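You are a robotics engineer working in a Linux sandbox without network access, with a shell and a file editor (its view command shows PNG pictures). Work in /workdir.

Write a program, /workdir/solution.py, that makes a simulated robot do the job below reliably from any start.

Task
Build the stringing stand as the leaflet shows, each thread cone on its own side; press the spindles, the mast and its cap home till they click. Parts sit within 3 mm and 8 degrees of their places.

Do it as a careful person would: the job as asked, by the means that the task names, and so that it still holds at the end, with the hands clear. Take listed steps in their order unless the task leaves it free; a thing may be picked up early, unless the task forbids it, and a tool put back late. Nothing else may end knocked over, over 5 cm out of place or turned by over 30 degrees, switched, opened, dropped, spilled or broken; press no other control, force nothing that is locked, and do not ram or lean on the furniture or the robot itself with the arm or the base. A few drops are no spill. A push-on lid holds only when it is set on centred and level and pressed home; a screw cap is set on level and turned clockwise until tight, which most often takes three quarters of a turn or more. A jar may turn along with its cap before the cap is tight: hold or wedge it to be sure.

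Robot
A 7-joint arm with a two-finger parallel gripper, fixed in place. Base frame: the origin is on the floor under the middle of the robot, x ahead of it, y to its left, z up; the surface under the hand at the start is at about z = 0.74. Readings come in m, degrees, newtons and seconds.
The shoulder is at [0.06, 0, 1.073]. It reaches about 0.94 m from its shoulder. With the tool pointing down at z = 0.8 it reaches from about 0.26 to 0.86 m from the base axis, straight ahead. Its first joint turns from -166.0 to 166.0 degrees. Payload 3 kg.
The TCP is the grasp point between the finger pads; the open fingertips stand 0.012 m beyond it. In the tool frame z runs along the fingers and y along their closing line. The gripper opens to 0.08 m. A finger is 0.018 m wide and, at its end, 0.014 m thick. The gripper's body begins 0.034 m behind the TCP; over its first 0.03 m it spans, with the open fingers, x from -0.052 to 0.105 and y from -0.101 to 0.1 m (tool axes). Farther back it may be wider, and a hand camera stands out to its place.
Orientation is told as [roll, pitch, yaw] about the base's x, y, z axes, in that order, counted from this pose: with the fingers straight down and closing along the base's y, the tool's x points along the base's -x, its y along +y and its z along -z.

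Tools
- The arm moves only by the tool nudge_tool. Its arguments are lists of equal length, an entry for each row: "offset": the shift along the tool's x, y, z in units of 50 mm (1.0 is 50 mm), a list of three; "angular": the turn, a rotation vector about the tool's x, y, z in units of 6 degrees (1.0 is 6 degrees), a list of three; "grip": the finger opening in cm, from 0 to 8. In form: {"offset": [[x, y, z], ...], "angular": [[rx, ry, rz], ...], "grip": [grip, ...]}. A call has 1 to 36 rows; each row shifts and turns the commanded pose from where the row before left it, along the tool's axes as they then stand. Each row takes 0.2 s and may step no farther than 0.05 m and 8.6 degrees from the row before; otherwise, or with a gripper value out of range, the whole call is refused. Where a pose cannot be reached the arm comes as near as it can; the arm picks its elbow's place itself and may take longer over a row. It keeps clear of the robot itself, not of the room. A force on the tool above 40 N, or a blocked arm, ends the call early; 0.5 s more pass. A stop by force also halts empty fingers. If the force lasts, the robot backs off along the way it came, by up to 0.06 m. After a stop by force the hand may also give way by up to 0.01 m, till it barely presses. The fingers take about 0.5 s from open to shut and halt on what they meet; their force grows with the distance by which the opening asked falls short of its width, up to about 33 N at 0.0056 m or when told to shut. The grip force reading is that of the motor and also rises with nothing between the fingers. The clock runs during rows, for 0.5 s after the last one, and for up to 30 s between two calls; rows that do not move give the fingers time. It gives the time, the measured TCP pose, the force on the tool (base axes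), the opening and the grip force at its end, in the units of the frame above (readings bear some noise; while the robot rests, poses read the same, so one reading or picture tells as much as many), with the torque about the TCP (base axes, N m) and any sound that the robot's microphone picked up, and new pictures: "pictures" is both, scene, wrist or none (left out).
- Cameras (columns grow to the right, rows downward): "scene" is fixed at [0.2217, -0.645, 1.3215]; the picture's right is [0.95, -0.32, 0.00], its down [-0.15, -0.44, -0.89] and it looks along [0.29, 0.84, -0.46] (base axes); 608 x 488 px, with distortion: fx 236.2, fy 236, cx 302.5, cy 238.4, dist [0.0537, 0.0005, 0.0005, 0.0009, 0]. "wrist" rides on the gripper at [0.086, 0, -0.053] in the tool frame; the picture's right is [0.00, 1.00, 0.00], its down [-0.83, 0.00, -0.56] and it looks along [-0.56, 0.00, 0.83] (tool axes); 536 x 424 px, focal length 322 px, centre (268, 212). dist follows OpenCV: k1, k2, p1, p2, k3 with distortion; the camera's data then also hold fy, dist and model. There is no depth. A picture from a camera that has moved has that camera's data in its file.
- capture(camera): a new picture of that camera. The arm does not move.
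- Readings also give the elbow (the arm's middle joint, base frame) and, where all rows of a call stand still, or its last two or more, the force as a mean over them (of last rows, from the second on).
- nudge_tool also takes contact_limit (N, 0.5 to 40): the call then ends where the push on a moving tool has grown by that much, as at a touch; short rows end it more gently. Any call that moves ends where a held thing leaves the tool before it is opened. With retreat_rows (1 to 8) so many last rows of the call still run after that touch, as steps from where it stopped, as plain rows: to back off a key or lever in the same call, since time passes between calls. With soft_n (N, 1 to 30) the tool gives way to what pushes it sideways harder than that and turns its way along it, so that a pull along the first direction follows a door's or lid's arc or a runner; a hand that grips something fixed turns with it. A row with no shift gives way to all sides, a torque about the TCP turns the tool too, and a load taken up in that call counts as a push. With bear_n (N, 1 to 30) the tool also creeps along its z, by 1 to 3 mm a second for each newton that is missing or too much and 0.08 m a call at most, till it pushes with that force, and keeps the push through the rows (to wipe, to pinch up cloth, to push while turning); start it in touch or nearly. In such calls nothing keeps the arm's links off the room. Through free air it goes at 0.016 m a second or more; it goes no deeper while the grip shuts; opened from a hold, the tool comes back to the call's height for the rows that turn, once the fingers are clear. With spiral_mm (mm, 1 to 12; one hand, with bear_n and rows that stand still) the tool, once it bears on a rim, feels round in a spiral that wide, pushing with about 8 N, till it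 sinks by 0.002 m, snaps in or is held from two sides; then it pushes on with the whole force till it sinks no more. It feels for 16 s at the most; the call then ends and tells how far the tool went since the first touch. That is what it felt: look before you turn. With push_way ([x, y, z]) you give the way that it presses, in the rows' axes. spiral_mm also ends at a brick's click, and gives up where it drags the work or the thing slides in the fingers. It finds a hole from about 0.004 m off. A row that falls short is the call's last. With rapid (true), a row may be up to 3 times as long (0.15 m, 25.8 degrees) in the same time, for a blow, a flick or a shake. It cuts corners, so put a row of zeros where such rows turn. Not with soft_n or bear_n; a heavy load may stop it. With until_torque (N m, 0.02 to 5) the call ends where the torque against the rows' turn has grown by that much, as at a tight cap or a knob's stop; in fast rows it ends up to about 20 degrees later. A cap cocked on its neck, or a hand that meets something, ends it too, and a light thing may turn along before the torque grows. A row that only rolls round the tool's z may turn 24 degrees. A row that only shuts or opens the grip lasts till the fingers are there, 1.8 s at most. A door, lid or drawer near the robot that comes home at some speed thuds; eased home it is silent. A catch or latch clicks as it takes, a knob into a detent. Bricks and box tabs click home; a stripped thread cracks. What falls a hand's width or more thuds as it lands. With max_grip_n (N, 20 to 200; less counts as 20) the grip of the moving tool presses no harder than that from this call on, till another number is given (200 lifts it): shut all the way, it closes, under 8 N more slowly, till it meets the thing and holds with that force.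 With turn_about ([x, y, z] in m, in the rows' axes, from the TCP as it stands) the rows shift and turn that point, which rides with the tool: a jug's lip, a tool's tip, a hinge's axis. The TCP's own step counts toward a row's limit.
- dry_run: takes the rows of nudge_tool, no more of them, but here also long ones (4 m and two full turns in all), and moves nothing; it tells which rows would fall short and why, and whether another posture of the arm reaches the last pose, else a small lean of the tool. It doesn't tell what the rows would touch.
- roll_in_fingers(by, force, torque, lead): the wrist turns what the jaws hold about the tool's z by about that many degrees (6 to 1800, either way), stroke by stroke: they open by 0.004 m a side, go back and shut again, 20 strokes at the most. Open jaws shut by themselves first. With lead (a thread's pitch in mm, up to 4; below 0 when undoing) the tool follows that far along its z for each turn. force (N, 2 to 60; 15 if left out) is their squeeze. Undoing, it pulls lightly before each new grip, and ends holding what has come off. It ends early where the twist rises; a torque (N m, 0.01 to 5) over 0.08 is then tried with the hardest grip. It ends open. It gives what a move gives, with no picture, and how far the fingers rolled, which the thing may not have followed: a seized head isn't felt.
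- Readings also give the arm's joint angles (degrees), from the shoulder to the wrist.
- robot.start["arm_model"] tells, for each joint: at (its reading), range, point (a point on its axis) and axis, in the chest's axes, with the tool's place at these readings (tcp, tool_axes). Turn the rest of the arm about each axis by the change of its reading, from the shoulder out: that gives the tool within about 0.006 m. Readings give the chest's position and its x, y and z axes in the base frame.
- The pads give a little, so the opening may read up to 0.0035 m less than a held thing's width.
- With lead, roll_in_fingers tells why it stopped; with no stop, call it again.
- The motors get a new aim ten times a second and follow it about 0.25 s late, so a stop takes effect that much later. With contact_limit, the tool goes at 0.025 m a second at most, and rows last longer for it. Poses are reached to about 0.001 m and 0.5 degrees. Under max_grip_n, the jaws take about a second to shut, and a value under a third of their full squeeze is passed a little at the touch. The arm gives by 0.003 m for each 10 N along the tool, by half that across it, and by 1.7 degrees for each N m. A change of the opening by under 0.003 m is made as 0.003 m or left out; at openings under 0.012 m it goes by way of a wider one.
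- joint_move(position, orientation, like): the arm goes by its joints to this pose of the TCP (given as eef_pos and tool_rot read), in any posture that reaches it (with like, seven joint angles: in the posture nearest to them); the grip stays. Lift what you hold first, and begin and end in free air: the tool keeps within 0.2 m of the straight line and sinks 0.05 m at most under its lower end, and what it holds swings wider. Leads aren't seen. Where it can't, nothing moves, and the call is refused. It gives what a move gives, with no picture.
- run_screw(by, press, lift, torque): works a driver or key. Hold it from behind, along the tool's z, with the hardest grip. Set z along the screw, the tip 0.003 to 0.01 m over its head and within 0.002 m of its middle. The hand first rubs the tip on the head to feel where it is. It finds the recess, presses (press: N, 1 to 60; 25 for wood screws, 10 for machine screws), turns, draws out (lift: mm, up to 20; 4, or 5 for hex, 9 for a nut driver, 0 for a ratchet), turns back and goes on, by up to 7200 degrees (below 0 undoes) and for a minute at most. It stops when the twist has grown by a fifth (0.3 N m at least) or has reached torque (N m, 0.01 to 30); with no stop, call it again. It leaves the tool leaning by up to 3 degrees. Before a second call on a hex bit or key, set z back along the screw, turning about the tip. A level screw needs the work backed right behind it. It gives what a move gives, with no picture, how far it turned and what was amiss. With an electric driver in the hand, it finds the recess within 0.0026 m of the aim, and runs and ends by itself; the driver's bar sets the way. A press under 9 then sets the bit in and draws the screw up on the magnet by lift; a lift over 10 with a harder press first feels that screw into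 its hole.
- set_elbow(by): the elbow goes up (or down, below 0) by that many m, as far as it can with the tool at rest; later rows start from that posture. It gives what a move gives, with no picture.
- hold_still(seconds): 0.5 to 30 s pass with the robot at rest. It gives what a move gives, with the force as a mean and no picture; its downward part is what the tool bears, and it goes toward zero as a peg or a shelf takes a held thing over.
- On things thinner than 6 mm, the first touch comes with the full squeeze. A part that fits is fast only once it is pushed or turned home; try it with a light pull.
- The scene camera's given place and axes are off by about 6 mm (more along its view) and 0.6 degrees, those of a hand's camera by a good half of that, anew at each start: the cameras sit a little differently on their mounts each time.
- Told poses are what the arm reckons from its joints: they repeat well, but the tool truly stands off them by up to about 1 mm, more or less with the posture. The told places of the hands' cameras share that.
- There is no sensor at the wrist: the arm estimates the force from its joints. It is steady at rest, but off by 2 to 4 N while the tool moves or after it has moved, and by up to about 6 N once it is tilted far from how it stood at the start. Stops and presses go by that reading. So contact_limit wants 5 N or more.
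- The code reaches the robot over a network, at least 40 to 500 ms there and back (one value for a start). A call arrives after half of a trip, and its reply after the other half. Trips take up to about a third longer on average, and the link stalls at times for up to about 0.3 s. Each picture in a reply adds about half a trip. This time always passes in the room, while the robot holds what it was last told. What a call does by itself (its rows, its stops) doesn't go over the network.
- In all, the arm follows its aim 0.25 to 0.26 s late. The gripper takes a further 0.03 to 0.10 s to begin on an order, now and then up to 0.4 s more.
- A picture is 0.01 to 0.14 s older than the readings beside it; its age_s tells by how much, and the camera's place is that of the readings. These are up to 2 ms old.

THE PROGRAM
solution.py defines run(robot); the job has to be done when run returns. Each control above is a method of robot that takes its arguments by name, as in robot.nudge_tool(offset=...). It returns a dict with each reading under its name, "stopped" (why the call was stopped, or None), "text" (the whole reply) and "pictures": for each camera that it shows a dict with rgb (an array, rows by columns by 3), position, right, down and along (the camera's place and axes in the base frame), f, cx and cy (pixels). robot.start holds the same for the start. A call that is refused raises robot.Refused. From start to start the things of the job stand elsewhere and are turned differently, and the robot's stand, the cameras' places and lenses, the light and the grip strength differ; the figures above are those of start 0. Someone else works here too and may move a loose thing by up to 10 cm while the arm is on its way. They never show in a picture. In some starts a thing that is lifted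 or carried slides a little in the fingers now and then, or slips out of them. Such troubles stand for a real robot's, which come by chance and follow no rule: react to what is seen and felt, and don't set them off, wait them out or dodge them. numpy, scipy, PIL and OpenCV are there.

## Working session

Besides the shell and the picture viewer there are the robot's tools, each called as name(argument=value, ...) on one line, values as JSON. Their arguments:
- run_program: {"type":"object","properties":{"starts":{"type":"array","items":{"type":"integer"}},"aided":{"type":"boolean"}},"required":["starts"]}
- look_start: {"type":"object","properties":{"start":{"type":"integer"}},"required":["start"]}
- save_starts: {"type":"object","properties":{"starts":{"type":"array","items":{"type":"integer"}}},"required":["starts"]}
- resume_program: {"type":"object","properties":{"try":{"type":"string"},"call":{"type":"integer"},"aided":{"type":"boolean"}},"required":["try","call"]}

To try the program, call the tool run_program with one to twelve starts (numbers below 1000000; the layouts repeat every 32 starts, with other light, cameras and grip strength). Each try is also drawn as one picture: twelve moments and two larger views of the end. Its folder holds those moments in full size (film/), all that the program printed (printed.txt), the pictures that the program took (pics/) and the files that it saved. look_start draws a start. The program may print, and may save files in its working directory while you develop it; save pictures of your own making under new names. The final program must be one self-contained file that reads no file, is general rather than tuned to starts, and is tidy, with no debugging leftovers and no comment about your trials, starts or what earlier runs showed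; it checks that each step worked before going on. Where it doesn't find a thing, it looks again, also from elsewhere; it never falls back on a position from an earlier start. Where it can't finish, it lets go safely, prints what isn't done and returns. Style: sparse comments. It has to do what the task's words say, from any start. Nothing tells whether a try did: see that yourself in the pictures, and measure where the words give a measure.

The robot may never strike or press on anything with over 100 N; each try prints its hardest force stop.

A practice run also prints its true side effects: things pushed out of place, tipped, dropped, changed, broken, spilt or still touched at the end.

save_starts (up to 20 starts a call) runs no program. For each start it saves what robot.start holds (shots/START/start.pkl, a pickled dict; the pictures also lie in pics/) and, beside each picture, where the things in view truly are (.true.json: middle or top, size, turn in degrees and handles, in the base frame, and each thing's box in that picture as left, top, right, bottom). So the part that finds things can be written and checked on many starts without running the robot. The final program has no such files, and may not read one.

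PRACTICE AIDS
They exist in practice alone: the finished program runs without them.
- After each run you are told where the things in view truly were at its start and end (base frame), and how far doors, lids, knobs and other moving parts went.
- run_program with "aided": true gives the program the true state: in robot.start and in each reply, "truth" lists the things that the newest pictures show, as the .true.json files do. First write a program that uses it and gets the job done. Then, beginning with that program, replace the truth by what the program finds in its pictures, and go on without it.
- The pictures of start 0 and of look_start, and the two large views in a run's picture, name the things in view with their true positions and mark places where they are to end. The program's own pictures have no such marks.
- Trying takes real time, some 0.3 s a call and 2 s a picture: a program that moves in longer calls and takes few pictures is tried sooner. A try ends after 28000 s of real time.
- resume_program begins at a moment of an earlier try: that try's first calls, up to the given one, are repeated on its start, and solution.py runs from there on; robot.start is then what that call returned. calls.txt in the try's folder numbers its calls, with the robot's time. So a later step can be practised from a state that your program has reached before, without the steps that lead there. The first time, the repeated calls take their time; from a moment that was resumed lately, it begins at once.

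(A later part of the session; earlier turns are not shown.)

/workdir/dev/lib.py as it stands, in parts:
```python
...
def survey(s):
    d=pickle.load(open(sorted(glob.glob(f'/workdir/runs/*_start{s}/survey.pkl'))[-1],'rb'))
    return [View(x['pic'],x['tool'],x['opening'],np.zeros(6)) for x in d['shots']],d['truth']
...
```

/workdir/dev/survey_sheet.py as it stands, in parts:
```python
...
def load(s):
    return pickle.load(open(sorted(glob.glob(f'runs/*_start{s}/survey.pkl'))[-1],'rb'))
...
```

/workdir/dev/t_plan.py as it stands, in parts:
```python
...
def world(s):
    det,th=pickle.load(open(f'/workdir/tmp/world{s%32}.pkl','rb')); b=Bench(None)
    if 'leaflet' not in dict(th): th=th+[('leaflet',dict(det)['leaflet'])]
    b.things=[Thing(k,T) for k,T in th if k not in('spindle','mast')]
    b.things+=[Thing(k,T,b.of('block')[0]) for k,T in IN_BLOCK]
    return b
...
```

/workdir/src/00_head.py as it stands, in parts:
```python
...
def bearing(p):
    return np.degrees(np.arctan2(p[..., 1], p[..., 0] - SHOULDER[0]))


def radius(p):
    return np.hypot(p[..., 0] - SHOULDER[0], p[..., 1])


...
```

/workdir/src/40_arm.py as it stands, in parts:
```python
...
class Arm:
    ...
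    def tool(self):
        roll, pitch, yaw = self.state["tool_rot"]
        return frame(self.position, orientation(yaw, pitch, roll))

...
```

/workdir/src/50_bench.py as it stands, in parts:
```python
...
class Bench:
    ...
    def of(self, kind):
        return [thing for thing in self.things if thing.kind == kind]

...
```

```bash
cd /workdir; cat dev/lib.py; cat dev/t_plan.py; ls dev; ls; ls runs* 2>/dev/null | head -30
```

```text
import pickle,sys,glob,time
for f in sorted(glob.glob('/workdir/src/*.py')): exec(compile(open(f).read(),f,'exec'))
def survey(s):
    d=pickle.load(open(sorted(glob.glob(f'/workdir/runs/*_start{s}/survey.pkl'))[-1],'rb'))
    return [View(x['pic'],x['tool'],x['opening'],np.zeros(6)) for x in d['shots']],d['truth']
NAMES={'stringing stand base':'base','cone seat':'seat','lime thread cone':'lime','violet thread cone':'violet','thread guide arm':'arm','small bead cup':'cup','cone spindle':'spindle','square mast':'mast','mast cap':'cap','spindle block':'block','stringing stand leaflet':'leaflet'}
def true_things(truth):
    return [(NAMES[t['name']],standing(*t['centre'][:2],t['yaw'],t['foot_top_z'][0])@frame((0,-.0965*('leaflet' in t['name']),0))) for t in truth if t['name'] in NAMES]
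def draw(items,size=490):
    ims=[]
    for view,shape,T,bl in items:
        P,n=outline(view,shape,T,bl); u=view.project(apply(T,P))
        if len(u)==0: u=view.project(apply(T,shape.points))
        lo,hi=u.min(0),u.max(0); c=(lo+hi)/2; k=min(8,size/((hi-lo).max()+16))
        Mx=np.array([[k,0,size/2-k*c[0]],[0,k,size/2-k*c[1]]]); im=cv2.warpAffine((255*(view.rgb[:,:,::-1]/255)**.7).astype(np.uint8),Mx,(size,size),flags=cv2.INTER_CUBIC)
        for q in u@Mx[:,:2].T+Mx[:,2]: cv2.circle(im,(int(q[0]*16),int(q[1]*16)),14,(0,0,255),-1,cv2.LINE_AA,4)
        ims.append(im[::-1,::-1])
    return ims
def sheet(ims,out='/workdir/tmp/a.png',cols=4):
    ims=list(ims); cols=min(cols,len(ims))
    while len(ims)%cols: ims.append(ims[0]*0)
    cv2.imwrite(out,np.vstack([np.hstack(ims[i:i+cols]) for i in range(0,len(ims),cols)]))
exec(open('/workdir/dev/lib.py').read())
def world(s):
    det,th=pickle.load(open(f'/workdir/tmp/world{s%32}.pkl','rb')); b=Bench(None)
    if 'leaflet' not in dict(th): th=th+[('leaflet',dict(det)['leaflet'])]
    b.things=[Thing(k,T) for k,T in th if k not in('spindle','mast')]
    b.things+=[Thing(k,T,b.of('block')[0]) for k,T in IN_BLOCK]
    return b
if __name__=='__main__':
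  for s in map(int,sys.argv[1:]):
    b=world(s); base=b.of('base')[0]; txt=''; t0=time.time()
    for st in leaflet_steps(-1):
        target=frame((0,0,st.drop))@base.pose@st.place; rise=st.entry-st.drop+HOVER
        opts=[(*best_transfer(t,best_grasps(t,b.others(t)),target,rise,b.others(t)),t) for t in b.of(st.kind) if t.carrier is not base]
        c,g,p,t=min(opts,key=lambda o:o[0])
        if c==np.inf:
            gs=best_grasps(t,b.others(t),True); txt+=f' [{st.kind} INF grasps {len(gs)} {[(round(x[0]),int(x[1][4])) for x in gs[:2]]}]'
        else:
            if c>9: txt+=f' {st.kind} {c:.0f}(p{g[4]:.0f} y{g[3]-bearing(g):.0f}/{p[3]-bearing(p):.0f})'
            held=inverse(tool_at(g))@t.pose
            for name,a,z,balls in (('to',np.array([*polar(.52,bearing(g),1.12),bearing(g),15]),raised(g,rise_over(t.kind)),hand_balls(wide_for(t.kind))),
                         ('carry',raised(g,.03),raised(p,rise),np.vstack([hand_balls(GRIPS[t.kind].width),thing_balls(t.shape,held)]))):
                try: plan_route(a,z,balls,b.others(t),.135)
                except Trouble: txt+=f' [{st.kind} NOROUTE {name}]'
        t.place,t.carrier=st.place,base
    print(s,f'{time.time()-t0:.0f}s base r{radius(base.middle):.2f} y{wrap(yaw_of(base.pose)+90-bearing(base.middle)):.0f}',txt,flush=True)
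colours.py
exp_reach.py
exp_survey.py
exp_wrist.py
explore_base.py
fit0.py
geo.py
geo2.py
geo_base.py
hand.py
leaf.py
leaf2.py
lib.py
mont.py
show.py
survey_sheet.py
t_cal.py
t_end.py
t_find.py
t_plan.py
t_rel.py
t_stock.py
truths.py
dev
pics
runs
shots
solution.py
src
start0
tmp
002_start1
004_start22
005_start22
006_start22
007_start22
008_start22
009_start22
010_start22
011_start32
011_start33
011_start34
011_start35
011_start36
011_start37
011_start38
011_start39
012_start22
013_start40
013_start41
013_start42
013_start43
013_start44
013_start45
013_start46
013_start47
013_start48
013_start49
013_start50
013_start51
014_start52
```

View /workdir/start0/pics/000_scene.png

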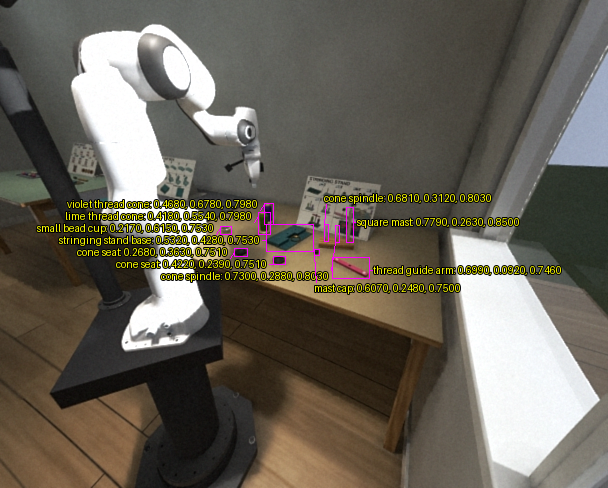

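```bash
cd /workdir; cat dev/exp_survey.py; cat dev/t_rel.py; cat dev/t_stock.py; cat dev/t_end.py
```

```text
import pickle
def run(robot):
    a=Arm(robot)
    truth={}
    def note(o):
        for t in o.get('truth',[]): truth[(t['name'],round(t['centre'][0],2),round(t['centre'][1],2))]=t
    note(robot.start); b0=bearing(a.position); shots=[]
    a.move(np.array([*a.position[:2],1.12,*a.pose[3:]]))
    def shot(b,r,z,pitch,dy):
        a.move(np.array([*polar(r,b,z),b+dy,pitch]))
        o=robot.capture(camera='wrist'); note(o)
        shots.append(dict(pic=o['pictures']['wrist'],tool=a.tool,opening=a.opening,joints=a.state['joint angles'],pose=a.pose))
    shot(b0,.52,1.15,15,0)
    c=np.array([t['centre'] for t in truth.values() if t['name'].endswith('base')][0]); mid=bearing(c); r=np.clip(radius(c),.5,.66)
    for q in [(mid+27,.52,1.15,12,0),(mid,.52,1.15,12,0),(mid-27,.52,1.15,12,0),(mid,r-.02,1.05,20,0),(mid-3,r,1.05,20,85),(mid,r+.04,1.05,12,165)]: shot(*q)
    pickle.dump(dict(shots=shots,truth=list(truth.values())),open('survey.pkl','wb'))
from geo import *
exec(open('/workdir/src/10_shapes.py').read())
import glob,os
m=np.load('/workdir/tmp/m22.npy')
ims=[]
for run,kind,pitch,h,hole in(('009','spindle',20,.079,-.07),('010','mast',15,.164,0)):
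  for dx,dy in [(x,0) for x in(-2,-1,-.5,0,.5,1,1.5,2,3)]+[(.7,y) for y in(-2,-1.3,-.7,.7,1.3,2)]:
    w=load(f'/workdir/runs/{run}_start22/g{dx}_{dy}.pkl',m)
    v,s=fit_edges(lambda v:[(w,SHAPES['base'],standing(.4369+v[0],-.0575+v[1],-81.7+v[2],TABLE+v[3]),[])],[.003,.003,1,.001],(5,3,2,1.5))
    B=standing(.4369+v[0],-.0575+v[1],-81.7+v[2],TABLE+v[3])
    G=frame((0,0,0),(turn('y',pitch)@R0).T)@frame((0,0,-h))
    def T(u): return w.tool@frame(u[:3],Rotation.from_rotvec(u[3:],degrees=True).as_matrix())@G
    u,s2=fit_edges(lambda u:[(w,SHAPES[kind],T(u),[])],[.001,.0007,.0007,1,2,1],(5,3,2,1.5,1.5))
    e=T(u)[:3,3]-apply(B,[hole,.02,.026])
    print(kind,dx,dy,'base',(v*[1e3,1e3,1,1e3]).round(1),round(s,2),'hand',(u*[1e3,1e3,1e3,1,1,1]).round(1),round(s2,2),'tip-hole',(e*1e3).round(2),'need tcp',((w.tool[:2,3]-e[:2])*1e3).round(1))
    if (dx,dy) in((-2,0),(2,0)): ims+=draw([(w,SHAPES[kind],T(u),[])])
sheet(ims)
exec(open('/workdir/dev/lib.py').read())
cv2.setNumThreads(1)
for s in map(int,sys.argv[1:]):
    V,tr=survey(s); th=true_things(tr); t0=time.time()
    b=Bench(None); b.table=table_colour(V[:1])
    m,B=b.locate(V[:1],'base',[])
    if B is None: m,B=b.locate(V[2:3],'base',[]); print('  base not in first view')
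    sup=b.calibrate([V[2],*V[4:]],B)
    for v in V: v.remount(b.mount)
    b.table=table_colour(V[:4]); t1=time.time()
    b.take_stock(V[1:4])
    txt=''
    for t in b.things:
        if t.carrier is not None: continue
        c=[(apart(t.pose[:3,3],U[:3,3]),abs(wrap(yaw_of(t.pose)-yaw_of(U),360 if t.kind=='block' else PERIOD.get(t.kind,.001)))) for k,U in th if k==t.kind]
        e=min(c) if c else (0,0)
        txt+=f" {t.kind[:4]} {t.merit:.2f}"[:-3]+f"{t.merit:.2f}"[1:]+(f"!!{e[0]*1e3:.0f}mm,{e[1]:.0f}" if e[0]>.006 or e[1]>3 else '')
    print(s,f'{t1-t0:.0f}+{time.time()-t1:.0f}s cal {sup:.2f}',txt,'MISSING' if b.missing() else '',*b.missing(),'side %.0f'%b.lime_side(V[1:4]) if b.of('leaflet') else '',np.round(b.of('block')[0].ends,1) if b.of('block') else '',flush=True)
    pickle.dump(([(t.kind,t.pose) for t in b.things],th),open(f'/workdir/tmp/world{s%32}.pkl','wb'))
exec(open('/workdir/dev/lib.py').read())
top=Shape(SHAPES['mast'].solids[2:]+[post(0.0074,0.11,0.178)])
for s in range(32,64):
    V,tr=survey(s); th=true_things(tr); b=Bench(None); b.calibrate([V[2],*V[4:]],dict(th)['base'])
    for v in V: v.remount(b.mount)
    table=table_colour(V[:4]); B=dict(th)['block']; out=[]
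    for T in (B,B@frame(R=turn('z',180))):
        e=c=n=0
        for v in V:
            sup,U=refine(v,'block',T,[])
            if v.sees(apply(U,SHAPES['block'].core),[]).mean()<.5: continue
            P=apply(U@IN_BLOCK[0][1],SHAPES['spindle'].core); Q=apply(U@frame(R=turn('z',180))@IN_BLOCK[0][1],SHAPES['spindle'].core)
            ok=v.sees(P,[])&v.sees(Q,[])
            if ok.any():
                L=sample(v.level,v.project(P[ok]))-table; c+=(L[:,2]-L[:,0]+.3*L.mean(1)).sum(); n+=ok.sum()
            e+=fit_edges(lambda u:[(v,SHAPES['spindle'],U@IN_BLOCK[0][1]@frame((*u,0)),[])],[.001,.001],(2,1.5))[1]
        out.append((c/max(n,1),e,n))
    print(s,'%.2f/%.2f e %.1f/%.1f n%d'%(out[0][0],out[1][0],out[0][1],out[1][1],n),end=' | ')
```

```bash
cd /workdir; cat dev/explore_base.py; ls runs/010_start22; cat runs/010_start22/printed.txt | head -80; cat runs/013_start40/printed.txt | head
```

```text
import numpy as np, cv2, pickle
from scipy.spatial.transform import Rotation as Rot
R0=np.diag([-1.,1,-1])
def rot(rpy): return Rot.from_euler('xyz',rpy,degrees=True).as_matrix()@R0
CAM=np.array([.086,0,-.053]); AL=np.array([-.5619,0,.8273])
def brief(o):
    t=[l for l in o['text'].split('\n') if not any(l.startswith(k) for k in('elbow','chest','joint','time_s','eef_pos','tool_rot','ft_force','wrist_t','gripper_w','finger_f','truth'))]
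    return f"t{o['time_s']} p{o['eef_pos']} r{o['tool_rot']} F{o['ft_force']} T{o['wrist_torque']} w{o['gripper_width']} ff{o['finger_force']} st={o['stopped']} {t}"
class Arm:
    def __init__(s,robot):
        s.r=robot; s.last=robot.start; s.grip=8. if robot.start['finger_force']<3 else 0.
    @property
    def p(s): return np.array(s.last['eef_pos'])
    @property
    def R(s): return rot(s.last['tool_rot'])
    @property
    def rpy(s):
        r=np.array(s.last['tool_rot']); j=s.last['joint angles']; g=np.degrees(np.arctan2(s.p[1],s.p[0]-.06))-j[6]
        r[2]+=360*round((g-r[2])/360); return r
    def go(s,p,pitch=None,yaw=None,grip=None,step=.045,**k):
        a=s.rpy; b=np.array([0,a[1] if pitch is None else pitch,a[2] if yaw is None else yaw])
        if grip is not None: s.grip=grip
        d=np.array(p)-s.p
        n=max(1,int(np.ceil(max(np.linalg.norm(d)/step,np.linalg.norm(b-a)/8))))
        Rs=[rot(a+(b-a)*i/n) for i in range(n+1)]
        off=[(Rs[i].T@d/n/.05).tolist() for i in range(n)]
        an=[(Rot.from_matrix(Rs[i].T@Rs[i+1]).as_rotvec(degrees=True)/6).tolist() for i in range(n)]
        for i in range(0,n,36):
            s.last=s.r.nudge_tool(offset=off[i:i+36],angular=an[i:i+36],grip=[s.grip]*len(off[i:i+36]),**k)
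        return s.last
    def rel(s,d,n=1,grip=None,**k):
        if grip is not None: s.grip=grip
        s.last=s.r.nudge_tool(offset=[(s.R.T@np.array(d)/n/.05).tolist()]*n,angular=[[0,0,0]]*n,grip=[s.grip]*n,**k)
        return s.last
    def shot(s,name,cam='wrist'):
        o=s.r.capture(camera=cam)
        pickle.dump({**s.last,**o},open(name+'.pkl','wb'))
        return o
    def say(s,tag=''): print(tag,brief(s.last))
    def view(a,name,t,pitch,yaw,d,hi=1.03):
        R=rot([0,pitch,yaw]); c=np.array(t)-R@AL*d; q=c-R@CAM
        a.go([a.p[0],a.p[1],max(hi,a.p[2])]); a.go([q[0],q[1],max(hi,q[2])],pitch,yaw); a.go(q,pitch,yaw); a.shot(name); print(name,q.round(4),brief(a.last))
calls.txt
film
film.png
g-0.5_0.pkl
g-1_0.pkl
g-2_0.pkl
g0.5_0.pkl
g0.7_-0.7.pkl
g0.7_-1.3.pkl
g0.7_-2.pkl
g0.7_0.7.pkl
g0.7_1.3.pkl
g0.7_2.pkl
g0_0.pkl
g1.5_0.pkl
g1_0.pkl
g2_0.pkl
g3_0.pkl
pics
printed.txt
solution.py
sp-2_0.pkl
sp0_2.5.pkl
sp3.5_-1.pkl
[ 0.4569 -0.0539  0.9301]
-2 0 [-1.6  0.2 -0.5] [ 0.  15.   8.4] -> [-1.6  0.2 -3. ] [0.0, 15.0, 8.4] [-0.9, 0.1, 0.3] 
-1 0 [-0.6  0.5 -0.2] [ 0.  15.   8.4] -> [-0.7  0.3 -2.8] [0.0, 15.0, 8.4] [0.1, 0.2, 0.3] 
-0.5 0 [-0.1 -1.  -0.6] [ 0.  15.   7.9] -> [-0.1 -0.8 -2.9] [0.0, 15.0, 7.9] [0.4, 0.9, 0.4] 
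0 0 [-0.1  0.1  0.4] [ 0.  15.   8.4] -> [-0.1  0.  -3.1] [0.0, 15.0, 8.4] [0.6, 1.0, 0.5] 
0.5 0 [ 0.5 -0.9 -0.4] [ 0.  15.   7.9] -> [ 0.1 -0.9 -3. ] [0.0, 15.0, 7.9] [0.5, 1.5, 1.4] 
1 0 [0.6 0.  0.1] [ 0.  15.   8.4] -> [ 0.6  0.  -2.9] [0.0, 15.0, 8.4] [0.1, 1.0, 0.4] 
1.5 0 [ 1.6 -0.5  0.2] [ 0.  15.   8.4] -> [ 1.8 -0.3 -9.1] [0.0, 14.9, 8.4] [0.7, 0.5, -0.2] IN
2 0 [ 1.4 -0.8 -0.7] [ 0.  14.9  8.4] -> [ 1.7 -0.6 -9.2] [0.0, 14.9, 8.4] [-0.4, -0.8, -0.3] IN
3 0 [2.9 0.1 0.5] [ 0.  14.9  8.4] -> [ 3.4  0.5 -9. ] [-0.1, 15.1, 8.4] [-0.8, -0.9, 0.0] IN
0.7 -2 [ 0.8 -2.2  0.1] [ 0.  14.9  8.4] -> [ 0.8 -2.4 -2.8] [0.0, 14.9, 8.4] [-0.1, -0.3, 0.8] 
0.7 -1.3 [ 0.3 -1.7 -0.3] [ 0.  14.9  8.4] -> [ 0.2 -1.6 -3. ] [0.0, 14.9, 8.4] [-1.2, -0.5, 0.6] 
0.7 -0.7 [-0.2 -0.2 -0.5] [-0.4 15.2  7.8] -> [ 0.3 -0.4 -2.9] [-0.4, 15.3, 7.8] [-0.9, -0.3, 1.2] 
0.7 0.7 [0.7 0.7 0.7] [ 0.  14.9  8.4] -> [ 0.5  0.5 -2.8] [0.0, 14.9, 8.4] [-0.7, 0.4, 1.3] 
0.7 1.3 [ 0.9  1.4 -0.1] [ 0.  14.9  7.9] -> [ 0.7  0.5 -3. ] [0.0, 14.9, 7.9] [0.5, -0.2, 1.4] 
0.7 2 [0.9 1.9 0.2] [ 0.  14.9  8.4] -> [ 1.2  1.7 -2.8] [0.0, 14.9, 8.4] [0.4, 0.0, 2.5] 
touch t284.1 p[0.4553, -0.055, 0.9302] r[-0.1, 15.6, 7.9] F[0.4, 0.3, 1.3] T[-0.06, 0.06, 0.0] w0.0147 ff25.4 st=stopped in row 3: the force on the tool changed by as much as was asked; the commanded pose now lies on the row's line, as far along as the tool got ['stops so far: 1, the hardest at 40 N', "stopped in row 3: the force on the tool changed by as much as was asked; the commanded pose now lies on the row's line, as far along as the tool got"]
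spiral t298.6 p[0.462, -0.0556, 0.9144] r[0.5, 16.1, 8.0] F[-0.5, -0.5, 1.3] T[-0.1, 0.09, -0.05] w0.0147 ff25.0 st=stopped in row 2: it sank and bears again, or is held from two sides; the commanded pose is now the measured one ['mean force: [-1.16, 0.34, 6.43]', 'the tool went since the first touch: [0.0063, -0.0007, -0.0157]', 'stops so far: 1, the hardest at 40 N', 'stopped in row 2: it sank and bears again, or is held from two sides; the commanded pose is now the measured one']
out t300.1 p[0.4613, -0.0555, 0.933] r[0.5, 16.1, 8.0] F[-0.3, -0.4, -2.9] T[-0.07, 0.13, -0.03] w0.0147 ff24.9 st=None ['stops so far: 1, the hardest at 40 N']
touch t302.3 p[0.4577, -0.0525, 0.9302] r[0.3, 15.1, 8.5] F[0.0, 0.5, 0.6] T[-0.1, 0.04, 0.04] w0.0147 ff24.9 st=stopped in row 3: the force on the tool changed by as much as was asked; the commanded pose now lies on the row's line, as far along as the tool got ['stops so far: 1, the hardest at 40 N', "stopped in row 3: the force on the tool changed by as much as was asked; the commanded pose now lies on the row's line, as far along as the tool got"]
spiral t313.8 p[0.4608, -0.0567, 0.9144] r[0.8, 15.3, 8.5] F[-2.2, -0.1, 0.8] T[-0.2, -0.23, -0.05] w0.0147 ff24.7 st=stopped in row 2: it sank and bears again, or is held from two sides; the commanded pose is now the measured one ['mean force: [-1.42, 0.81, 5.75]', 'the tool went since the first touch: [0.0031, -0.0045, -0.0157]', 'stops so far: 1, the hardest at 40 N', 'stopped in row 2: it sank and bears again, or is held from two sides; the commanded pose is now the measured one']
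out t315.3 p[0.461, -0.057, 0.9325] r[0.8, 15.2, 8.6] F[-1.8, 0.3, -2.2] T[-0.19, -0.14, 0.0] w0.0147 ff25.3 st=None ['stops so far: 1, the hardest at 40 N']
touch t317.3 p[0.4605, -0.055, 0.9281] r[0.1, 15.2, 8.3] F[-1.2, -0.2, -0.7] T[-0.04, 0.0, 0.13] w0.0147 ff25.0 st=None ['stops so far: 1, the hardest at 40 N']
spiral t335.5 p[0.4632, -0.0504, 0.9139] r[-0.3, 16.2, 8.2] F[-5.1, -1.6, 5.8] T[-0.48, 0.5, 0.01] w0.0147 ff24.9 st=None ['mean force: [-1.72, 0.31, 6.26]', 'the tool went since the first touch: [0.0021, 0.0046, -0.0002]', 'stops so far: 1, the hardest at 40 N']
out t337.0 p[0.4638, -0.0493, 0.9304] r[0.1, 15.0, 8.2] F[-0.6, -0.3, -2.9] T[-0.02, -0.03, -0.06] w0.0147 ff25.0 st=None ['stops so far: 1, the hardest at 40 N']
```

```bash
cd /workdir; cat runs/009_start22/solution.py | tail -50; cat runs/009_start22/printed.txt | cut -c1-220 | tail -30; ls runs/008_start22 runs/007_start22; tail -30 runs/008_start22/printed.txt | cut -c1-250; cat shots/0/pics/*wrist.true.json | head -c 1500
```

```text
def brief(o):
    t=[l for l in o['text'].split('\n') if not any(l.startswith(k) for k in('elbow','chest','joint','time_s','eef_pos','tool_rot','ft_force','wrist_t','gripper_w','finger_f','truth'))]
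    return f"t{o['time_s']} p{o['eef_pos']} r{o['tool_rot']} F{o['ft_force']} T{o['wrist_torque']} w{o['gripper_width']} ff{o['finger_force']} st={o['stopped']} {t}"
class Arm:
    def __init__(s,robot):
        s.r=robot; s.last=robot.start; s.grip=8. if robot.start['finger_force']<3 else 0.
    @property
    def p(s): return np.array(s.last['eef_pos'])
    @property
    def R(s): return rot(s.last['tool_rot'])
    @property
    def rpy(s):
        r=np.array(s.last['tool_rot']); j=s.last['joint angles']; g=np.degrees(np.arctan2(s.p[1],s.p[0]-.06))-j[6]
        r[2]+=360*round((g-r[2])/360); return r
    def go(s,p,pitch=None,yaw=None,grip=None,step=.045,**k):
        a=s.rpy; b=np.array([0,a[1] if pitch is None else pitch,a[2] if yaw is None else yaw])
        if grip is not None: s.grip=grip
        d=np.array(p)-s.p
        n=max(1,int(np.ceil(max(np.linalg.norm(d)/step,np.linalg.norm(b-a)/8))))
        Rs=[rot(a+(b-a)*i/n) for i in range(n+1)]
        off=[(Rs[i].T@d/n/.05).tolist() for i in range(n)]
        an=[(Rot.from_matrix(Rs[i].T@Rs[i+1]).as_rotvec(degrees=True)/6).tolist() for i in range(n)]
        for i in range(0,n,36):
            s.last=s.r.nudge_tool(offset=off[i:i+36],angular=an[i:i+36],grip=[s.grip]*len(off[i:i+36]),**k)
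        return s.last
    def rel(s,d,n=1,grip=None,**k):
        if grip is not None: s.grip=grip
        s.last=s.r.nudge_tool(offset=[(s.R.T@np.array(d)/n/.05).tolist()]*n,angular=[[0,0,0]]*n,grip=[s.grip]*n,**k)
        return s.last
    def shot(s,name,cam='wrist'):
        o=s.r.capture(camera=cam)
        pickle.dump({**s.last,**o},open(name+'.pkl','wb'))
        return o
    def say(s,tag=''): print(tag,brief(s.last))
    def view(a,name,t,pitch,yaw,d,hi=1.03):
        R=rot([0,pitch,yaw]); c=np.array(t)-R@AL*d; q=c-R@CAM
        a.go([a.p[0],a.p[1],max(hi,a.p[2])]); a.go([q[0],q[1],max(hi,q[2])],pitch,yaw); a.go(q,pitch,yaw); a.shot(name); print(name,q.round(4),brief(a.last))
def run(robot):
    a=Arm(robot)
    c=a.p.copy(); print(c)
    if c[2]<.9: z0=.8455; c=np.array([.4470,.0146,z0+.003]); yaw=0; pitch=20
    else: z0=.930; c=np.array([.457,-.0544,z0+.003]); yaw=8.3; pitch=15
    for dx,dy in [(x,0) for x in(-2,-1,-.5,0,.5,1,1.5,2,3)]+[(.7,y) for y in(-2,-1.3,-.7,.7,1.3,2)]:
        a.go(c+[dx/1e3,dy/1e3,0],pitch,yaw); a.go(c+[dx/1e3,dy/1e3,0],pitch,yaw); p=a.p; r=a.rpy; a.shot(f'g{dx}_{dy}')
        a.rel([0,0,-.009],3,contact_limit=5); print(dx,dy,((p-c)*1e3).round(1),r,'->',((a.p-c)*1e3).round(1),a.last['tool_rot'],a.last['ft_force'],'IN' if a.p[2]<z0-.003 else '')
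        a.rel([0,0,c[2]-a.p[2]],2)
    for dx,dy in((-2,0),(0,2.5),(3.5,-1)):
        a.go(c+[dx/1e3,dy/1e3,0],pitch,yaw); a.rel([0,0,-.005],3,contact_limit=5); a.say('touch')
        a.rel([0,0,0],2,bear_n=8,spiral_mm=5,push_way=(a.R.T@[0,0,-1]).tolist()); a.say('spiral'); a.shot(f'sp{dx}_{dy}')
        a.rel([0,0,c[2]-a.p[2]],4); a.say('out')
[0.4464 0.0145 0.8502]
-2 0 [-2.1 -0.5 -0.5] [ 0.  20.1  0. ] -> [-1.8 -0.4 -2.9] [0.0, 20.0, 0.0] [1.0, 1.1, 0.7] 
-1 0 [-1.8  0.3 -0.7] [ 0.  20.1  0. ] -> [-1.3  0.5 -2.8] [0.0, 20.0, 0.0] [0.3, -0.2, -0.9] 
-0.5 0 [-1.1  0.  -0.7] [-0.3 19.7 -0.1] -> [-0.3  0.1 -2.8] [-0.3, 19.6, -0.1] [0.1, -0.1, 1.4] 
0 0 [0.3 0.9 0.6] [ 0.  20.1  0. ] -> [ 0.3  0.9 -3.1] [0.0, 20.1, 0.0] [1.5, 0.1, -0.7] 
0.5 0 [ 0.6 -0.4 -0.3] [ 0.  20.1  0. ] -> [ 0.4 -0.2 -2.8] [0.0, 20.1, 0.1] [0.6, 0.2, 0.5] 
1 0 [2.1 0.4 0.4] [-0.2 19.8 -0.4] -> [ 1.8  0.2 -8.7] [-0.2, 19.8, -0.4] [0.3, -1.4, 0.0] IN
1.5 0 [ 1.2 -0.4  0. ] [ 0.  20.1  0. ] -> [ 1.6 -0.4 -4.2] [0.0, 20.1, 0.0] [0.6, -0.1, -1.9] 
2 0 [ 1.5 -0.3 -0.3] [ 0.  20.1  0. ] -> [ 2.1  0.4 -9.4] [0.0, 20.1, 0.0] [0.6, -0.4, 0.8] IN
3 0 [ 2.7  0.  -0.1] [ 0.  20.1  0. ] -> [ 2.5  0.  -8.7] [0.0, 20.1, 0.0] [0.4, 1.4, 1.3] IN
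0.7 -2 [ 1.3 -2.5 -0.8] [ 0.  20.1  0.1] -> [ 1.1 -2.3 -3.1] [0.0, 20.1, 0.1] [0.1, 0.4, 3.3] 
0.7 -1.3 [ 0.8 -1.1  0.1] [ 0.  20.1 -0.5] -> [ 0.3 -0.7 -3.2] [0.0, 20.1, -0.4] [-0.4, 1.8, 1.6] 
0.7 -0.7 [ 0.7 -0.7 -1.1] [ 0.  20.1  0.1] -> [ 0.8 -0.5 -3.1] [0.0, 20.1, 0.1] [-0.1, 2.1, -0.1] 
0.7 0.7 [ 1.   0.5 -0.1] [ 0.  20.1  0. ] -> [ 0.8  0.7 -3.1] [0.0, 20.1, 0.0] [-0.3, 2.4, 0.9] 
0.7 1.3 [ 1.1  1.4 -0.3] [ 0.3 19.9 -0.2] -> [ 0.5  1.7 -3.2] [0.2, 19.9, -0.2] [-0.7, 1.0, 0.0] 
0.7 2 [ 0.9  1.9 -0.2] [ 0.  20.1  0. ] -> [ 1.1  2.  -3. ] [0.0, 20.1, 0.0] [-1.2, 1.5, 0.0] 
touch t166.6 p[0.4451, 0.0148, 0.8455] r[0.2, 19.4, 0.1] F[0.0, 1.0, 1.4] T[-0.22, -0.01, -0.01] w0.0123 ff24.8 st=stopped in row 3: the force on the tool changed by as much as was asked; the commanded pose now lies on t
spiral t183.8 p[0.4426, 0.0193, 0.8441] r[-0.2, 20.0, -0.1] F[-3.5, -2.0, 7.3] T[-0.17, 0.09, -0.01] w0.0123 ff24.9 st=None ['mean force: [-0.12, 0.45, 7.68]', 'the tool went since the first touch: [-0.0027, 0.0043, -0.0
out t185.3 p[0.4431, 0.0207, 0.846] r[0.3, 19.8, 0.0] F[-1.3, 0.7, -3.0] T[-0.1, -0.03, -0.11] w0.0123 ff25.0 st=None ['stops so far: 1, the hardest at 40 N']
touch t187.3 p[0.4469, 0.0167, 0.8438] r[-0.2, 20.1, -0.1] F[-0.7, 0.4, 1.4] T[-0.15, -0.14, 0.05] w0.0123 ff25.0 st=None ['stops so far: 1, the hardest at 40 N']
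spiral t204.3 p[0.4433, 0.0208, 0.8425] r[-0.4, 20.0, -0.7] F[-1.9, -3.6, 8.1] T[-0.22, 0.23, -0.01] w0.0123 ff25.1 st=None ['mean force: [0.03, -0.21, 7.66]', 'the tool went since the first touch: [-0.004, 0.0039, -0.00
out t205.8 p[0.4442, 0.0213, 0.8459] r[-0.1, 19.8, -0.6] F[-1.0, -0.2, -1.8] T[-0.12, 0.0, -0.04] w0.0123 ff25.3 st=None ['stops so far: 1, the hardest at 40 N']
touch t207.8 p[0.4499, 0.0134, 0.8439] r[-0.2, 19.8, -0.1] F[-0.7, -0.3, -0.2] T[-0.07, -0.02, 0.02] w0.0123 ff25.2 st=None ['stops so far: 1, the hardest at 40 N']
spiral t213.2 p[0.45, 0.0161, 0.8284] r[-0.3, 20.5, 0.1] F[-0.4, 0.3, 0.0] T[-0.19, -0.04, 0.01] w0.0123 ff25.0 st=stopped in row 2: it sank and bears again, or is held from two sides; the commanded pose is now the measu
out t214.8 p[0.4498, 0.0158, 0.8488] r[-0.3, 20.5, 0.1] F[0.3, 0.1, -2.5] T[-0.1, 0.11, -0.08] w0.0123 ff25.1 st=None ['stops so far: 1, the hardest at 40 N']
runs/007_start22:
a1.pkl
calls.txt
film
film.png
h0.pkl
h1.pkl
h2.pkl
h3.pkl
h4.pkl
h5.pkl
h6.pkl
h7.pkl
h8.pkl
h9.pkl
k0.pkl
k1.pkl
m0.pkl
m1.pkl
p1.pkl
pics
printed.txt
s0.pkl
s1.pkl
solution.py
u0.pkl
u1.pkl

runs/008_start22:
a0.pkl
a1.pkl
a2.pkl
a3.pkl
a4.pkl
a5.pkl
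c0.pkl
c1.pkl
c2.pkl
c3.pkl
c4.pkl
calls.txt
e.pkl
e2.pkl
film
film.png
k0.pkl
k1.pkl
k2.pkl
k3.pkl
k4.pkl
k5.pkl
m0.pkl
m1.pkl
m2.pkl
m3.pkl
m4.pkl
m5.pkl
pics
printed.txt
sa0.pkl
sa1.pkl
sa2.pkl
sa3.pkl
sa4.pkl
sa5.pkl
sb0.pkl
sb1.pkl
sb2.pkl
sb3.pkl
sb4.pkl
sb5.pkl
solution.py
sp0.pkl
sp1.pkl
a lift t246.0 p[0.5585, -0.1866, 0.783] r[0.3, 9.9, 88.9] F[-0.2, -1.4, -3.4] T[0.14, 0.06, -0.07] w0.0218 ff25.3 st=None ['stops so far: 1, the hardest at 40 N']
a down t254.3 p[0.4568, -0.0544, 0.959] r[0.0, 10.0, 98.6] F[-1.0, 0.1, -1.0] T[0.02, 0.06, 0.07] w0.0218 ff24.7 st=None ['stops so far: 1, the hardest at 40 N']
a down t255.1 p[0.4565, -0.0552, 0.9545] r[0.0, 10.0, 98.6] F[-0.8, 0.0, -0.5] T[0.0, 0.09, 0.04] w0.0218 ff25.1 st=None ['stops so far: 1, the hardest at 40 N']
a down t255.9 p[0.4567, -0.0547, 0.949] r[0.0, 10.0, 98.6] F[-0.8, 0.5, 0.0] T[-0.08, 0.05, -0.06] w0.0218 ff25.1 st=None ['stops so far: 1, the hardest at 40 N']
a down t256.7 p[0.4569, -0.0548, 0.9441] r[0.0, 10.0, 98.6] F[-1.0, -0.3, 0.0] T[0.01, 0.02, -0.07] w0.0218 ff24.7 st=None ['stops so far: 1, the hardest at 40 N']
a down t257.5 p[0.4568, -0.0545, 0.9389] r[0.0, 10.0, 98.6] F[-0.7, -0.7, 1.3] T[0.1, 0.01, -0.02] w0.0218 ff25.1 st=None ['stops so far: 1, the hardest at 40 N']
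a down t258.3 p[0.4569, -0.0545, 0.9342] r[0.0, 10.0, 98.6] F[-0.3, -1.1, 0.9] T[0.1, 0.03, 0.04] w0.0218 ff24.5 st=None ['stops so far: 1, the hardest at 40 N']
a down t259.1 p[0.457, -0.0546, 0.9296] r[0.0, 10.0, 98.6] F[-0.5, -1.4, 1.3] T[0.11, 0.09, 0.01] w0.0218 ff24.6 st=None ['stops so far: 1, the hardest at 40 N']
a down t259.9 p[0.4568, -0.0545, 0.9241] r[0.0, 10.0, 98.6] F[-1.3, -0.2, 1.4] T[0.03, -0.04, 0.07] w0.0218 ff25.3 st=None ['stops so far: 1, the hardest at 40 N']
open t262.2 p[0.4568, -0.0545, 0.9242] r[0.0, 10.0, 98.6] F[-1.1, -0.3, 1.8] T[0.04, -0.02, 0.07] w0.0497 ff0.1 st=None ['mean force: [-1.16, -0.25, 1.77]', 'stops so far: 1, the hardest at 40 N']
k shut t274.2 p[0.6172, -0.3513, 0.7549] r[-0.2, 15.1, 0.1] F[0.4, 1.8, -0.2] T[-0.43, -0.12, 0.1] w0.0233 ff25.0 st=None ['mean force: [0.4, 1.92, -0.07]', 'stops so far: 1, the hardest at 40 N']
k lift t275.8 p[0.6174, -0.351, 0.784] r[-0.2, 15.1, 0.1] F[0.2, -0.7, -1.5] T[-0.06, 0.06, 0.01] w0.0233 ff24.9 st=None ['stops so far: 1, the hardest at 40 N']
k down t285.1 p[0.4566, -0.0544, 0.9619] r[-0.1, 15.2, 8.1] F[0.4, -0.5, 0.7] T[-0.08, 0.0, -0.02] w0.0233 ff25.0 st=None ['stops so far: 1, the hardest at 40 N']
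k down t285.9 p[0.4566, -0.0542, 0.9592] r[-0.2, 15.2, 8.1] F[-0.2, -0.1, 0.7] T[-0.08, 0.01, 0.01] w0.0233 ff25.1 st=None ['stops so far: 1, the hardest at 40 N']
k down t286.7 p[0.4565, -0.0544, 0.9558] r[-0.2, 15.2, 8.1] F[-0.3, 0.8, 0.7] T[-0.15, -0.05, 0.06] w0.0233 ff24.7 st=None ['stops so far: 1, the hardest at 40 N']
k down t287.5 p[0.4563, -0.0544, 0.9529] r[-0.1, 15.2, 8.1] F[-0.6, 0.8, 1.0] T[-0.12, -0.08, 0.06] w0.0233 ff25.0 st=None ['stops so far: 1, the hardest at 40 N']
k down t288.3 p[0.4566, -0.0544, 0.9504] r[-0.2, 15.2, 8.1] F[-1.0, 0.8, 0.9] T[-0.14, -0.12, 0.1] w0.0233 ff24.8 st=None ['stops so far: 1, the hardest at 40 N']
k down t289.1 p[0.4566, -0.0544, 0.947] r[-0.2, 15.2, 8.1] F[-1.3, 0.6, 0.7] T[-0.11, -0.11, 0.1] w0.0233 ff25.1 st=None ['stops so far: 1, the hardest at 40 N']
k down t289.9 p[0.4566, -0.0546, 0.9439] r[-0.2, 15.2, 8.1] F[-0.7, 1.2, 1.0] T[-0.2, -0.11, 0.09] w0.0233 ff25.3 st=None ['stops so far: 1, the hardest at 40 N']
k down t290.7 p[0.4565, -0.0544, 0.9416] r[-0.1, 15.2, 8.1] F[-0.4, 1.0, 1.0] T[-0.13, -0.03, 0.06] w0.0233 ff25.2 st=None ['stops so far: 1, the hardest at 40 N']
k push t291.5 p[0.4568, -0.0544, 0.9402] r[-0.2, 15.2, 8.1] F[-0.5, 0.9, 1.1] T[-0.08, -0.04, 0.09] w0.0233 ff25.6 st=None ['stops so far: 1, the hardest at 40 N']
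k push t292.3 p[0.4567, -0.0545, 0.938] r[-0.2, 15.2, 8.1] F[-0.9, 1.2, 0.9] T[-0.14, -0.09, 0.12] w0.0233 ff24.9 st=None ['stops so far: 1, the hardest at 40 N']
k push t293.1 p[0.4567, -0.0547, 0.937] r[-0.2, 15.2, 8.1] F[-0.8, 0.6, 1.0] T[-0.09, -0.07, 0.1] w0.0233 ff25.3 st=None ['stops so far: 1, the hardest at 40 N']
k push t293.9 p[0.4569, -0.0544, 0.9356] r[-0.2, 15.2, 8.1] F[-0.9, 0.2, 0.9] T[-0.07, -0.1, 0.08] w0.0233 ff25.2 st=None ['stops so far: 1, the hardest at 40 N']
k push t294.6 p[0.4569, -0.0546, 0.934] r[-0.2, 15.2, 8.1] F[-1.1, -0.1, 0.9] T[-0.03, -0.11, 0.11] w0.0233 ff24.4 st=None ['stops so far: 1, the hardest at 40 N']
k push t295.4 p[0.457, -0.0547, 0.9328] r[-0.2, 15.2, 8.1] F[-1.4, -0.3, 0.9] T[-0.03, -0.15, 0.11] w0.0233 ff24.7 st=None ['stops so far: 1, the hardest at 40 N']
k push t296.2 p[0.457, -0.0546, 0.9311] r[-0.1, 15.2, 8.1] F[-1.4, 0.2, 0.8] T[-0.09, -0.19, 0.09] w0.0233 ff25.0 st=None ['stops so far: 1, the hardest at 40 N']
k push t297.1 p[0.4571, -0.0545, 0.9296] r[-0.2, 15.2, 8.1] F[-1.2, 0.2, 0.5] T[-0.1, -0.15, 0.08] w0.0233 ff25.2 st=None ['stops so far: 1, the hardest at 40 N']
open t300.0 p[0.4572, -0.0546, 0.9337] r[-0.2, 15.2, 8.6] F[-0.4, 0.4, -0.6] T[-0.15, -0.05, 0.05] w0.0504 ff0.0 st=None ['mean force: [-0.45, 0.29, -0.58]', 'stops so far: 1, the hardest at 40 N']
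e [ 0.3551 -0.069   1.0452] t304.3 p[0.3557, -0.0685, 1.0454] r[0.0, 0.3, 7.7] F[-0.3, 1.3, 0.4] T[-0.08, 0.0, -0.03] w0.0504 ff0.1 st=None ['stops so far: 1, the hardest at 40 N']
{"time_s": 0.0, "things": [{"name": "stringing stand base", "centre": [0.532, 0.428, 0.753], "size": [0.23, 0.13, 0.026], "yaw": 35.0, "tilt": 0, "foot_top_z": [0.74, 0.766], "box": [176, 131, 349, 287]}, {"name": "cone seat", "centre": [0.422, 0.239, 0.751], "size": [0.056, 0.056, 0.022], "yaw": -130.0, "tilt": 0, "foot_top_z": [0.74, 0.762], "box": [86, 125, 136, 171]}, {"name": "lime thread cone", "centre": [0.418, 0.554, 0.798], "size": [0.062, 0.062, 0.117], "yaw": 134.0, "tilt": 0, "foot_top_z": [0.74, 0.857], "box": [344, 118, 421, 204]}, {"name": "cone seat", "centre": [0.268, 0.363, 0.751], "size": [0.056, 0.056, 0.022], "yaw": 162.0, "tilt": 0, "foot_top_z": [0.74, 0.762], "box": [167, 0, 226, 30]}, {"name": "violet thread cone", "centre": [0.468, 0.678, 0.798], "size": [0.062, 0.062, 0.117], "yaw": 0.0, "tilt": 0, "foot_top_z": [0.74, 0.857], "box": [434, 157, 530, 244]}, {"name": "thread guide arm", "centre": [0.699, 0.092, 0.746], "size": [0.17, 0.022, 0.012], "yaw": -65.0, "tilt": 0, "foot_top_z": [0.74, 0.752], "box": [26, 280, 114, 322]}, {"name": "small bead cup", "centre": [0.217, 0.615, 0.753], "size": [0.052, 0.051, 0.027], "yaw": 33.0, "tilt": 0, "foot_top_z": [0.74, 0.767]}, {"name": "cone spindle", "centre": [0.681, 0.312, 0.803], "size": [0.013, 0.013, 0.101], "yaw": -27.0, "tilt": 0, "foot_top_z": [0.753, 0.854], "box": [181, 303, 200, 356]}, {"name": "cone spindle", "centre": [0.73, 0.288, 0.803], "size": [0.013, 0.013, 0.101], "yaw": -27.0, "tilt": 
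```

```bash
cd /workdir; ls start0/pics shots/0 shots/0/pics; python3 -c "
import pickle
d=pickle.load(open('shots/0/start.pkl','rb')); print(d.keys()); print(d['text'][:1500])"; cat runs/010_start22/calls.txt | head -20
```

```text
shots/0:
pics
start.pkl

shots/0/pics:
000_scene.json
000_scene.png
000_scene.true.json
000_wrist.json
000_wrist.png
000_wrist.true.json

start0/pics:
000_scene.json
000_scene.png
000_wrist.json
000_wrist.png
dict_keys(['stopped', 'text', 'time_s', 'eef_pos', 'tool_rot', 'ft_force', 'wrist_torque', 'gripper_width', 'finger_force', 'joint angles', 'elbow', 'chest position', 'chest axes', 'pictures', 'arm_model'])
time_s: 0.0
eef_pos: [0.3595, 0.4293, 1.0534]
tool_rot: [0.0, 0.0, 0.0]
ft_force: [0.0, 0.0, 0.0]
wrist_torque: [0.0, 0.0, 0.0]
gripper_width: 0.08
finger_force: 0.0
joint angles: [54.9, -3.1, 0.2, 124.9, 0.0, 58.2, 55.1]
elbow: [0.0968, 0.054, 1.3928]
chest position: [0.0001, -0.0001, 1.0729]
chest axes: [[1.0, 0.0, 0.0], [0.0, 1.0, 0.0], [0.0, 0.0, 1.0]]
1 0.8 s nudge_tool
2 2.4 s nudge_tool
3 4.0 s nudge_tool
4 4.1 s capture
5 5.1 s nudge_tool
6 7.1 s nudge_tool
7 8.3 s nudge_tool
8 8.4 s capture
9 9.8 s nudge_tool
10 11.8 s nudge_tool
11 13.0 s nudge_tool
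12 13.1 s capture
13 14.3 s nudge_tool
14 15.7 s nudge_tool
15 16.9 s nudge_tool
16 17.0 s capture
17 18.7 s nudge_tool
18 22.8 s nudge_tool
19 25.2 s nudge_tool
20 25.3 s capture
```

```bash
cd /workdir; cat > dev/t_bear.py <<'E'
exec(open('/workdir/dev/t_plan.py').read().split("if __name__")[0])
for s in range(32,64):
    V,tr=survey(s); b=world(s); b0=bearing(V[0].tool[:3,3]); bb=bearing(b.of('base')[0].middle)
    P=np.array([t.middle for t in b.things if t.kind!='leaflet'])
    print(s%32,'start %.0f base %+.0f r%.2f leaflet %+.0f things %+.0f..%+.0f (rel base %+.0f..%+.0f) r %.2f..%.2f'%(b0,bb-b0,radius(b.of('base')[0].middle),bearing(b.of('leaflet')[0].middle)-b0,bearing(P).min()-b0,bearing(P).max()-b0,bearing(P).min()-bb,bearing(P).max()-bb,radius(P).min(),radius(P).max()))
E
python3 dev/t_bear.py
```

```text
0 start 34 base +8 r0.64 leaflet -2 things -26..+41 (rel base -34..+33) r 0.42..0.79
1 start 18 base +32 r0.55 leaflet +27 things +4..+71 (rel base -28..+39) r 0.49..0.90
2 start -6 base +5 r0.57 leaflet +8 things -32..+44 (rel base -37..+39) r 0.41..0.77
3 start 49 base -10 r0.64 leaflet -8 things -30..+14 (rel base -20..+24) r 0.47..0.84
4 start 12 base -12 r0.55 leaflet -15 things -46..+31 (rel base -34..+42) r 0.42..0.83
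5 start -12 base -3 r0.63 leaflet +3 things -24..+37 (rel base -21..+40) r 0.43..0.79
6 start 8 base +32 r0.62 leaflet +34 things +7..+65 (rel base -25..+32) r 0.40..0.83
7 start -4 base +39 r0.64 leaflet +40 things +19..+80 (rel base -20..+41) r 0.45..0.88
8 start 21 base -29 r0.60 leaflet -24 things -50..+12 (rel base -21..+41) r 0.37..0.78
9 start 55 base -37 r0.66 leaflet -44 things -70..-6 (rel base -33..+31) r 0.46..0.86
10 start -90 base +45 r0.63 leaflet +34 things +13..+72 (rel base -32..+27) r 0.42..0.81
11 start 46 base -64 r0.41 leaflet -48 things -86..-12 (rel base -21..+52) r 0.40..0.67
12 start 81 base -50 r0.46 leaflet -35 things -63..-9 (rel base -14..+41) r 0.46..0.82
13 start 47 base -50 r0.56 leaflet -46 things -73..-7 (rel base -23..+43) r 0.34..0.78
14 start -36 base -25 r0.45 leaflet -12 things -42..+14 (rel base -16..+39) r 0.45..0.76
15 start -1 base +2 r0.55 leaflet -8 things -29..+34 (rel base -31..+32) r 0.38..0.76
16 start -46 base +34 r0.49 leaflet +45 things +7..+82 (rel base -27..+48) r 0.49..0.80
17 start -50 base +40 r0.57 leaflet +45 things +5..+84 (rel base -35..+44) r 0.42..0.72
18 start 14 base +23 r0.58 leaflet +29 things +1..+63 (rel base -21..+40) r 0.49..0.84
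19 start 65 base -34 r0.56 leaflet -25 things -62..+6 (rel base -29..+40) r 0.53..0.80
20 start 14 base +30 r0.47 leaflet +32 things +0..+54 (rel base -30..+24) r 0.47..0.88
21 start -18 base -38 r0.52 leaflet -30 things -66..+4 (rel base -28..+42) r 0.29..0.70
22 start -11 base +2 r0.38 leaflet +5 things -22..+33 (rel base -24..+32) r 0.38..0.76
23 start -31 base +26 r0.60 leaflet +29 things -0..+68 (rel base -27..+41) r 0.39..0.85
24 start -31 base +18 r0.56 leaflet +18 things -8..+47 (rel base -26..+29) r 0.31..0.76
25 start 28 base +19 r0.61 leaflet +14 things -6..+55 (rel base -25..+36) r 0.44..0.81
26 start 33 base +15 r0.62 leaflet +11 things -7..+52 (rel base -23..+37) r 0.48..0.79
27 start 23 base -34 r0.52 leaflet -25 things -62..+12 (rel base -28..+46) r 0.37..0.76
28 start 14 base +18 r0.45 leaflet +24 things -5..+64 (rel base -23..+46) r 0.45..0.86
29 start -17 base -15 r0.43 leaflet +13 things -21..+38 (rel base -6..+53) r 0.41..0.79
30 start 3 base +60 r0.46 leaflet +52 things +24..+75 (rel base -37..+15) r 0.46..0.85
31 start 33 base +5 r0.75 leaflet -1 things -18..+34 (rel base -23..+29) r 0.54..0.88
```

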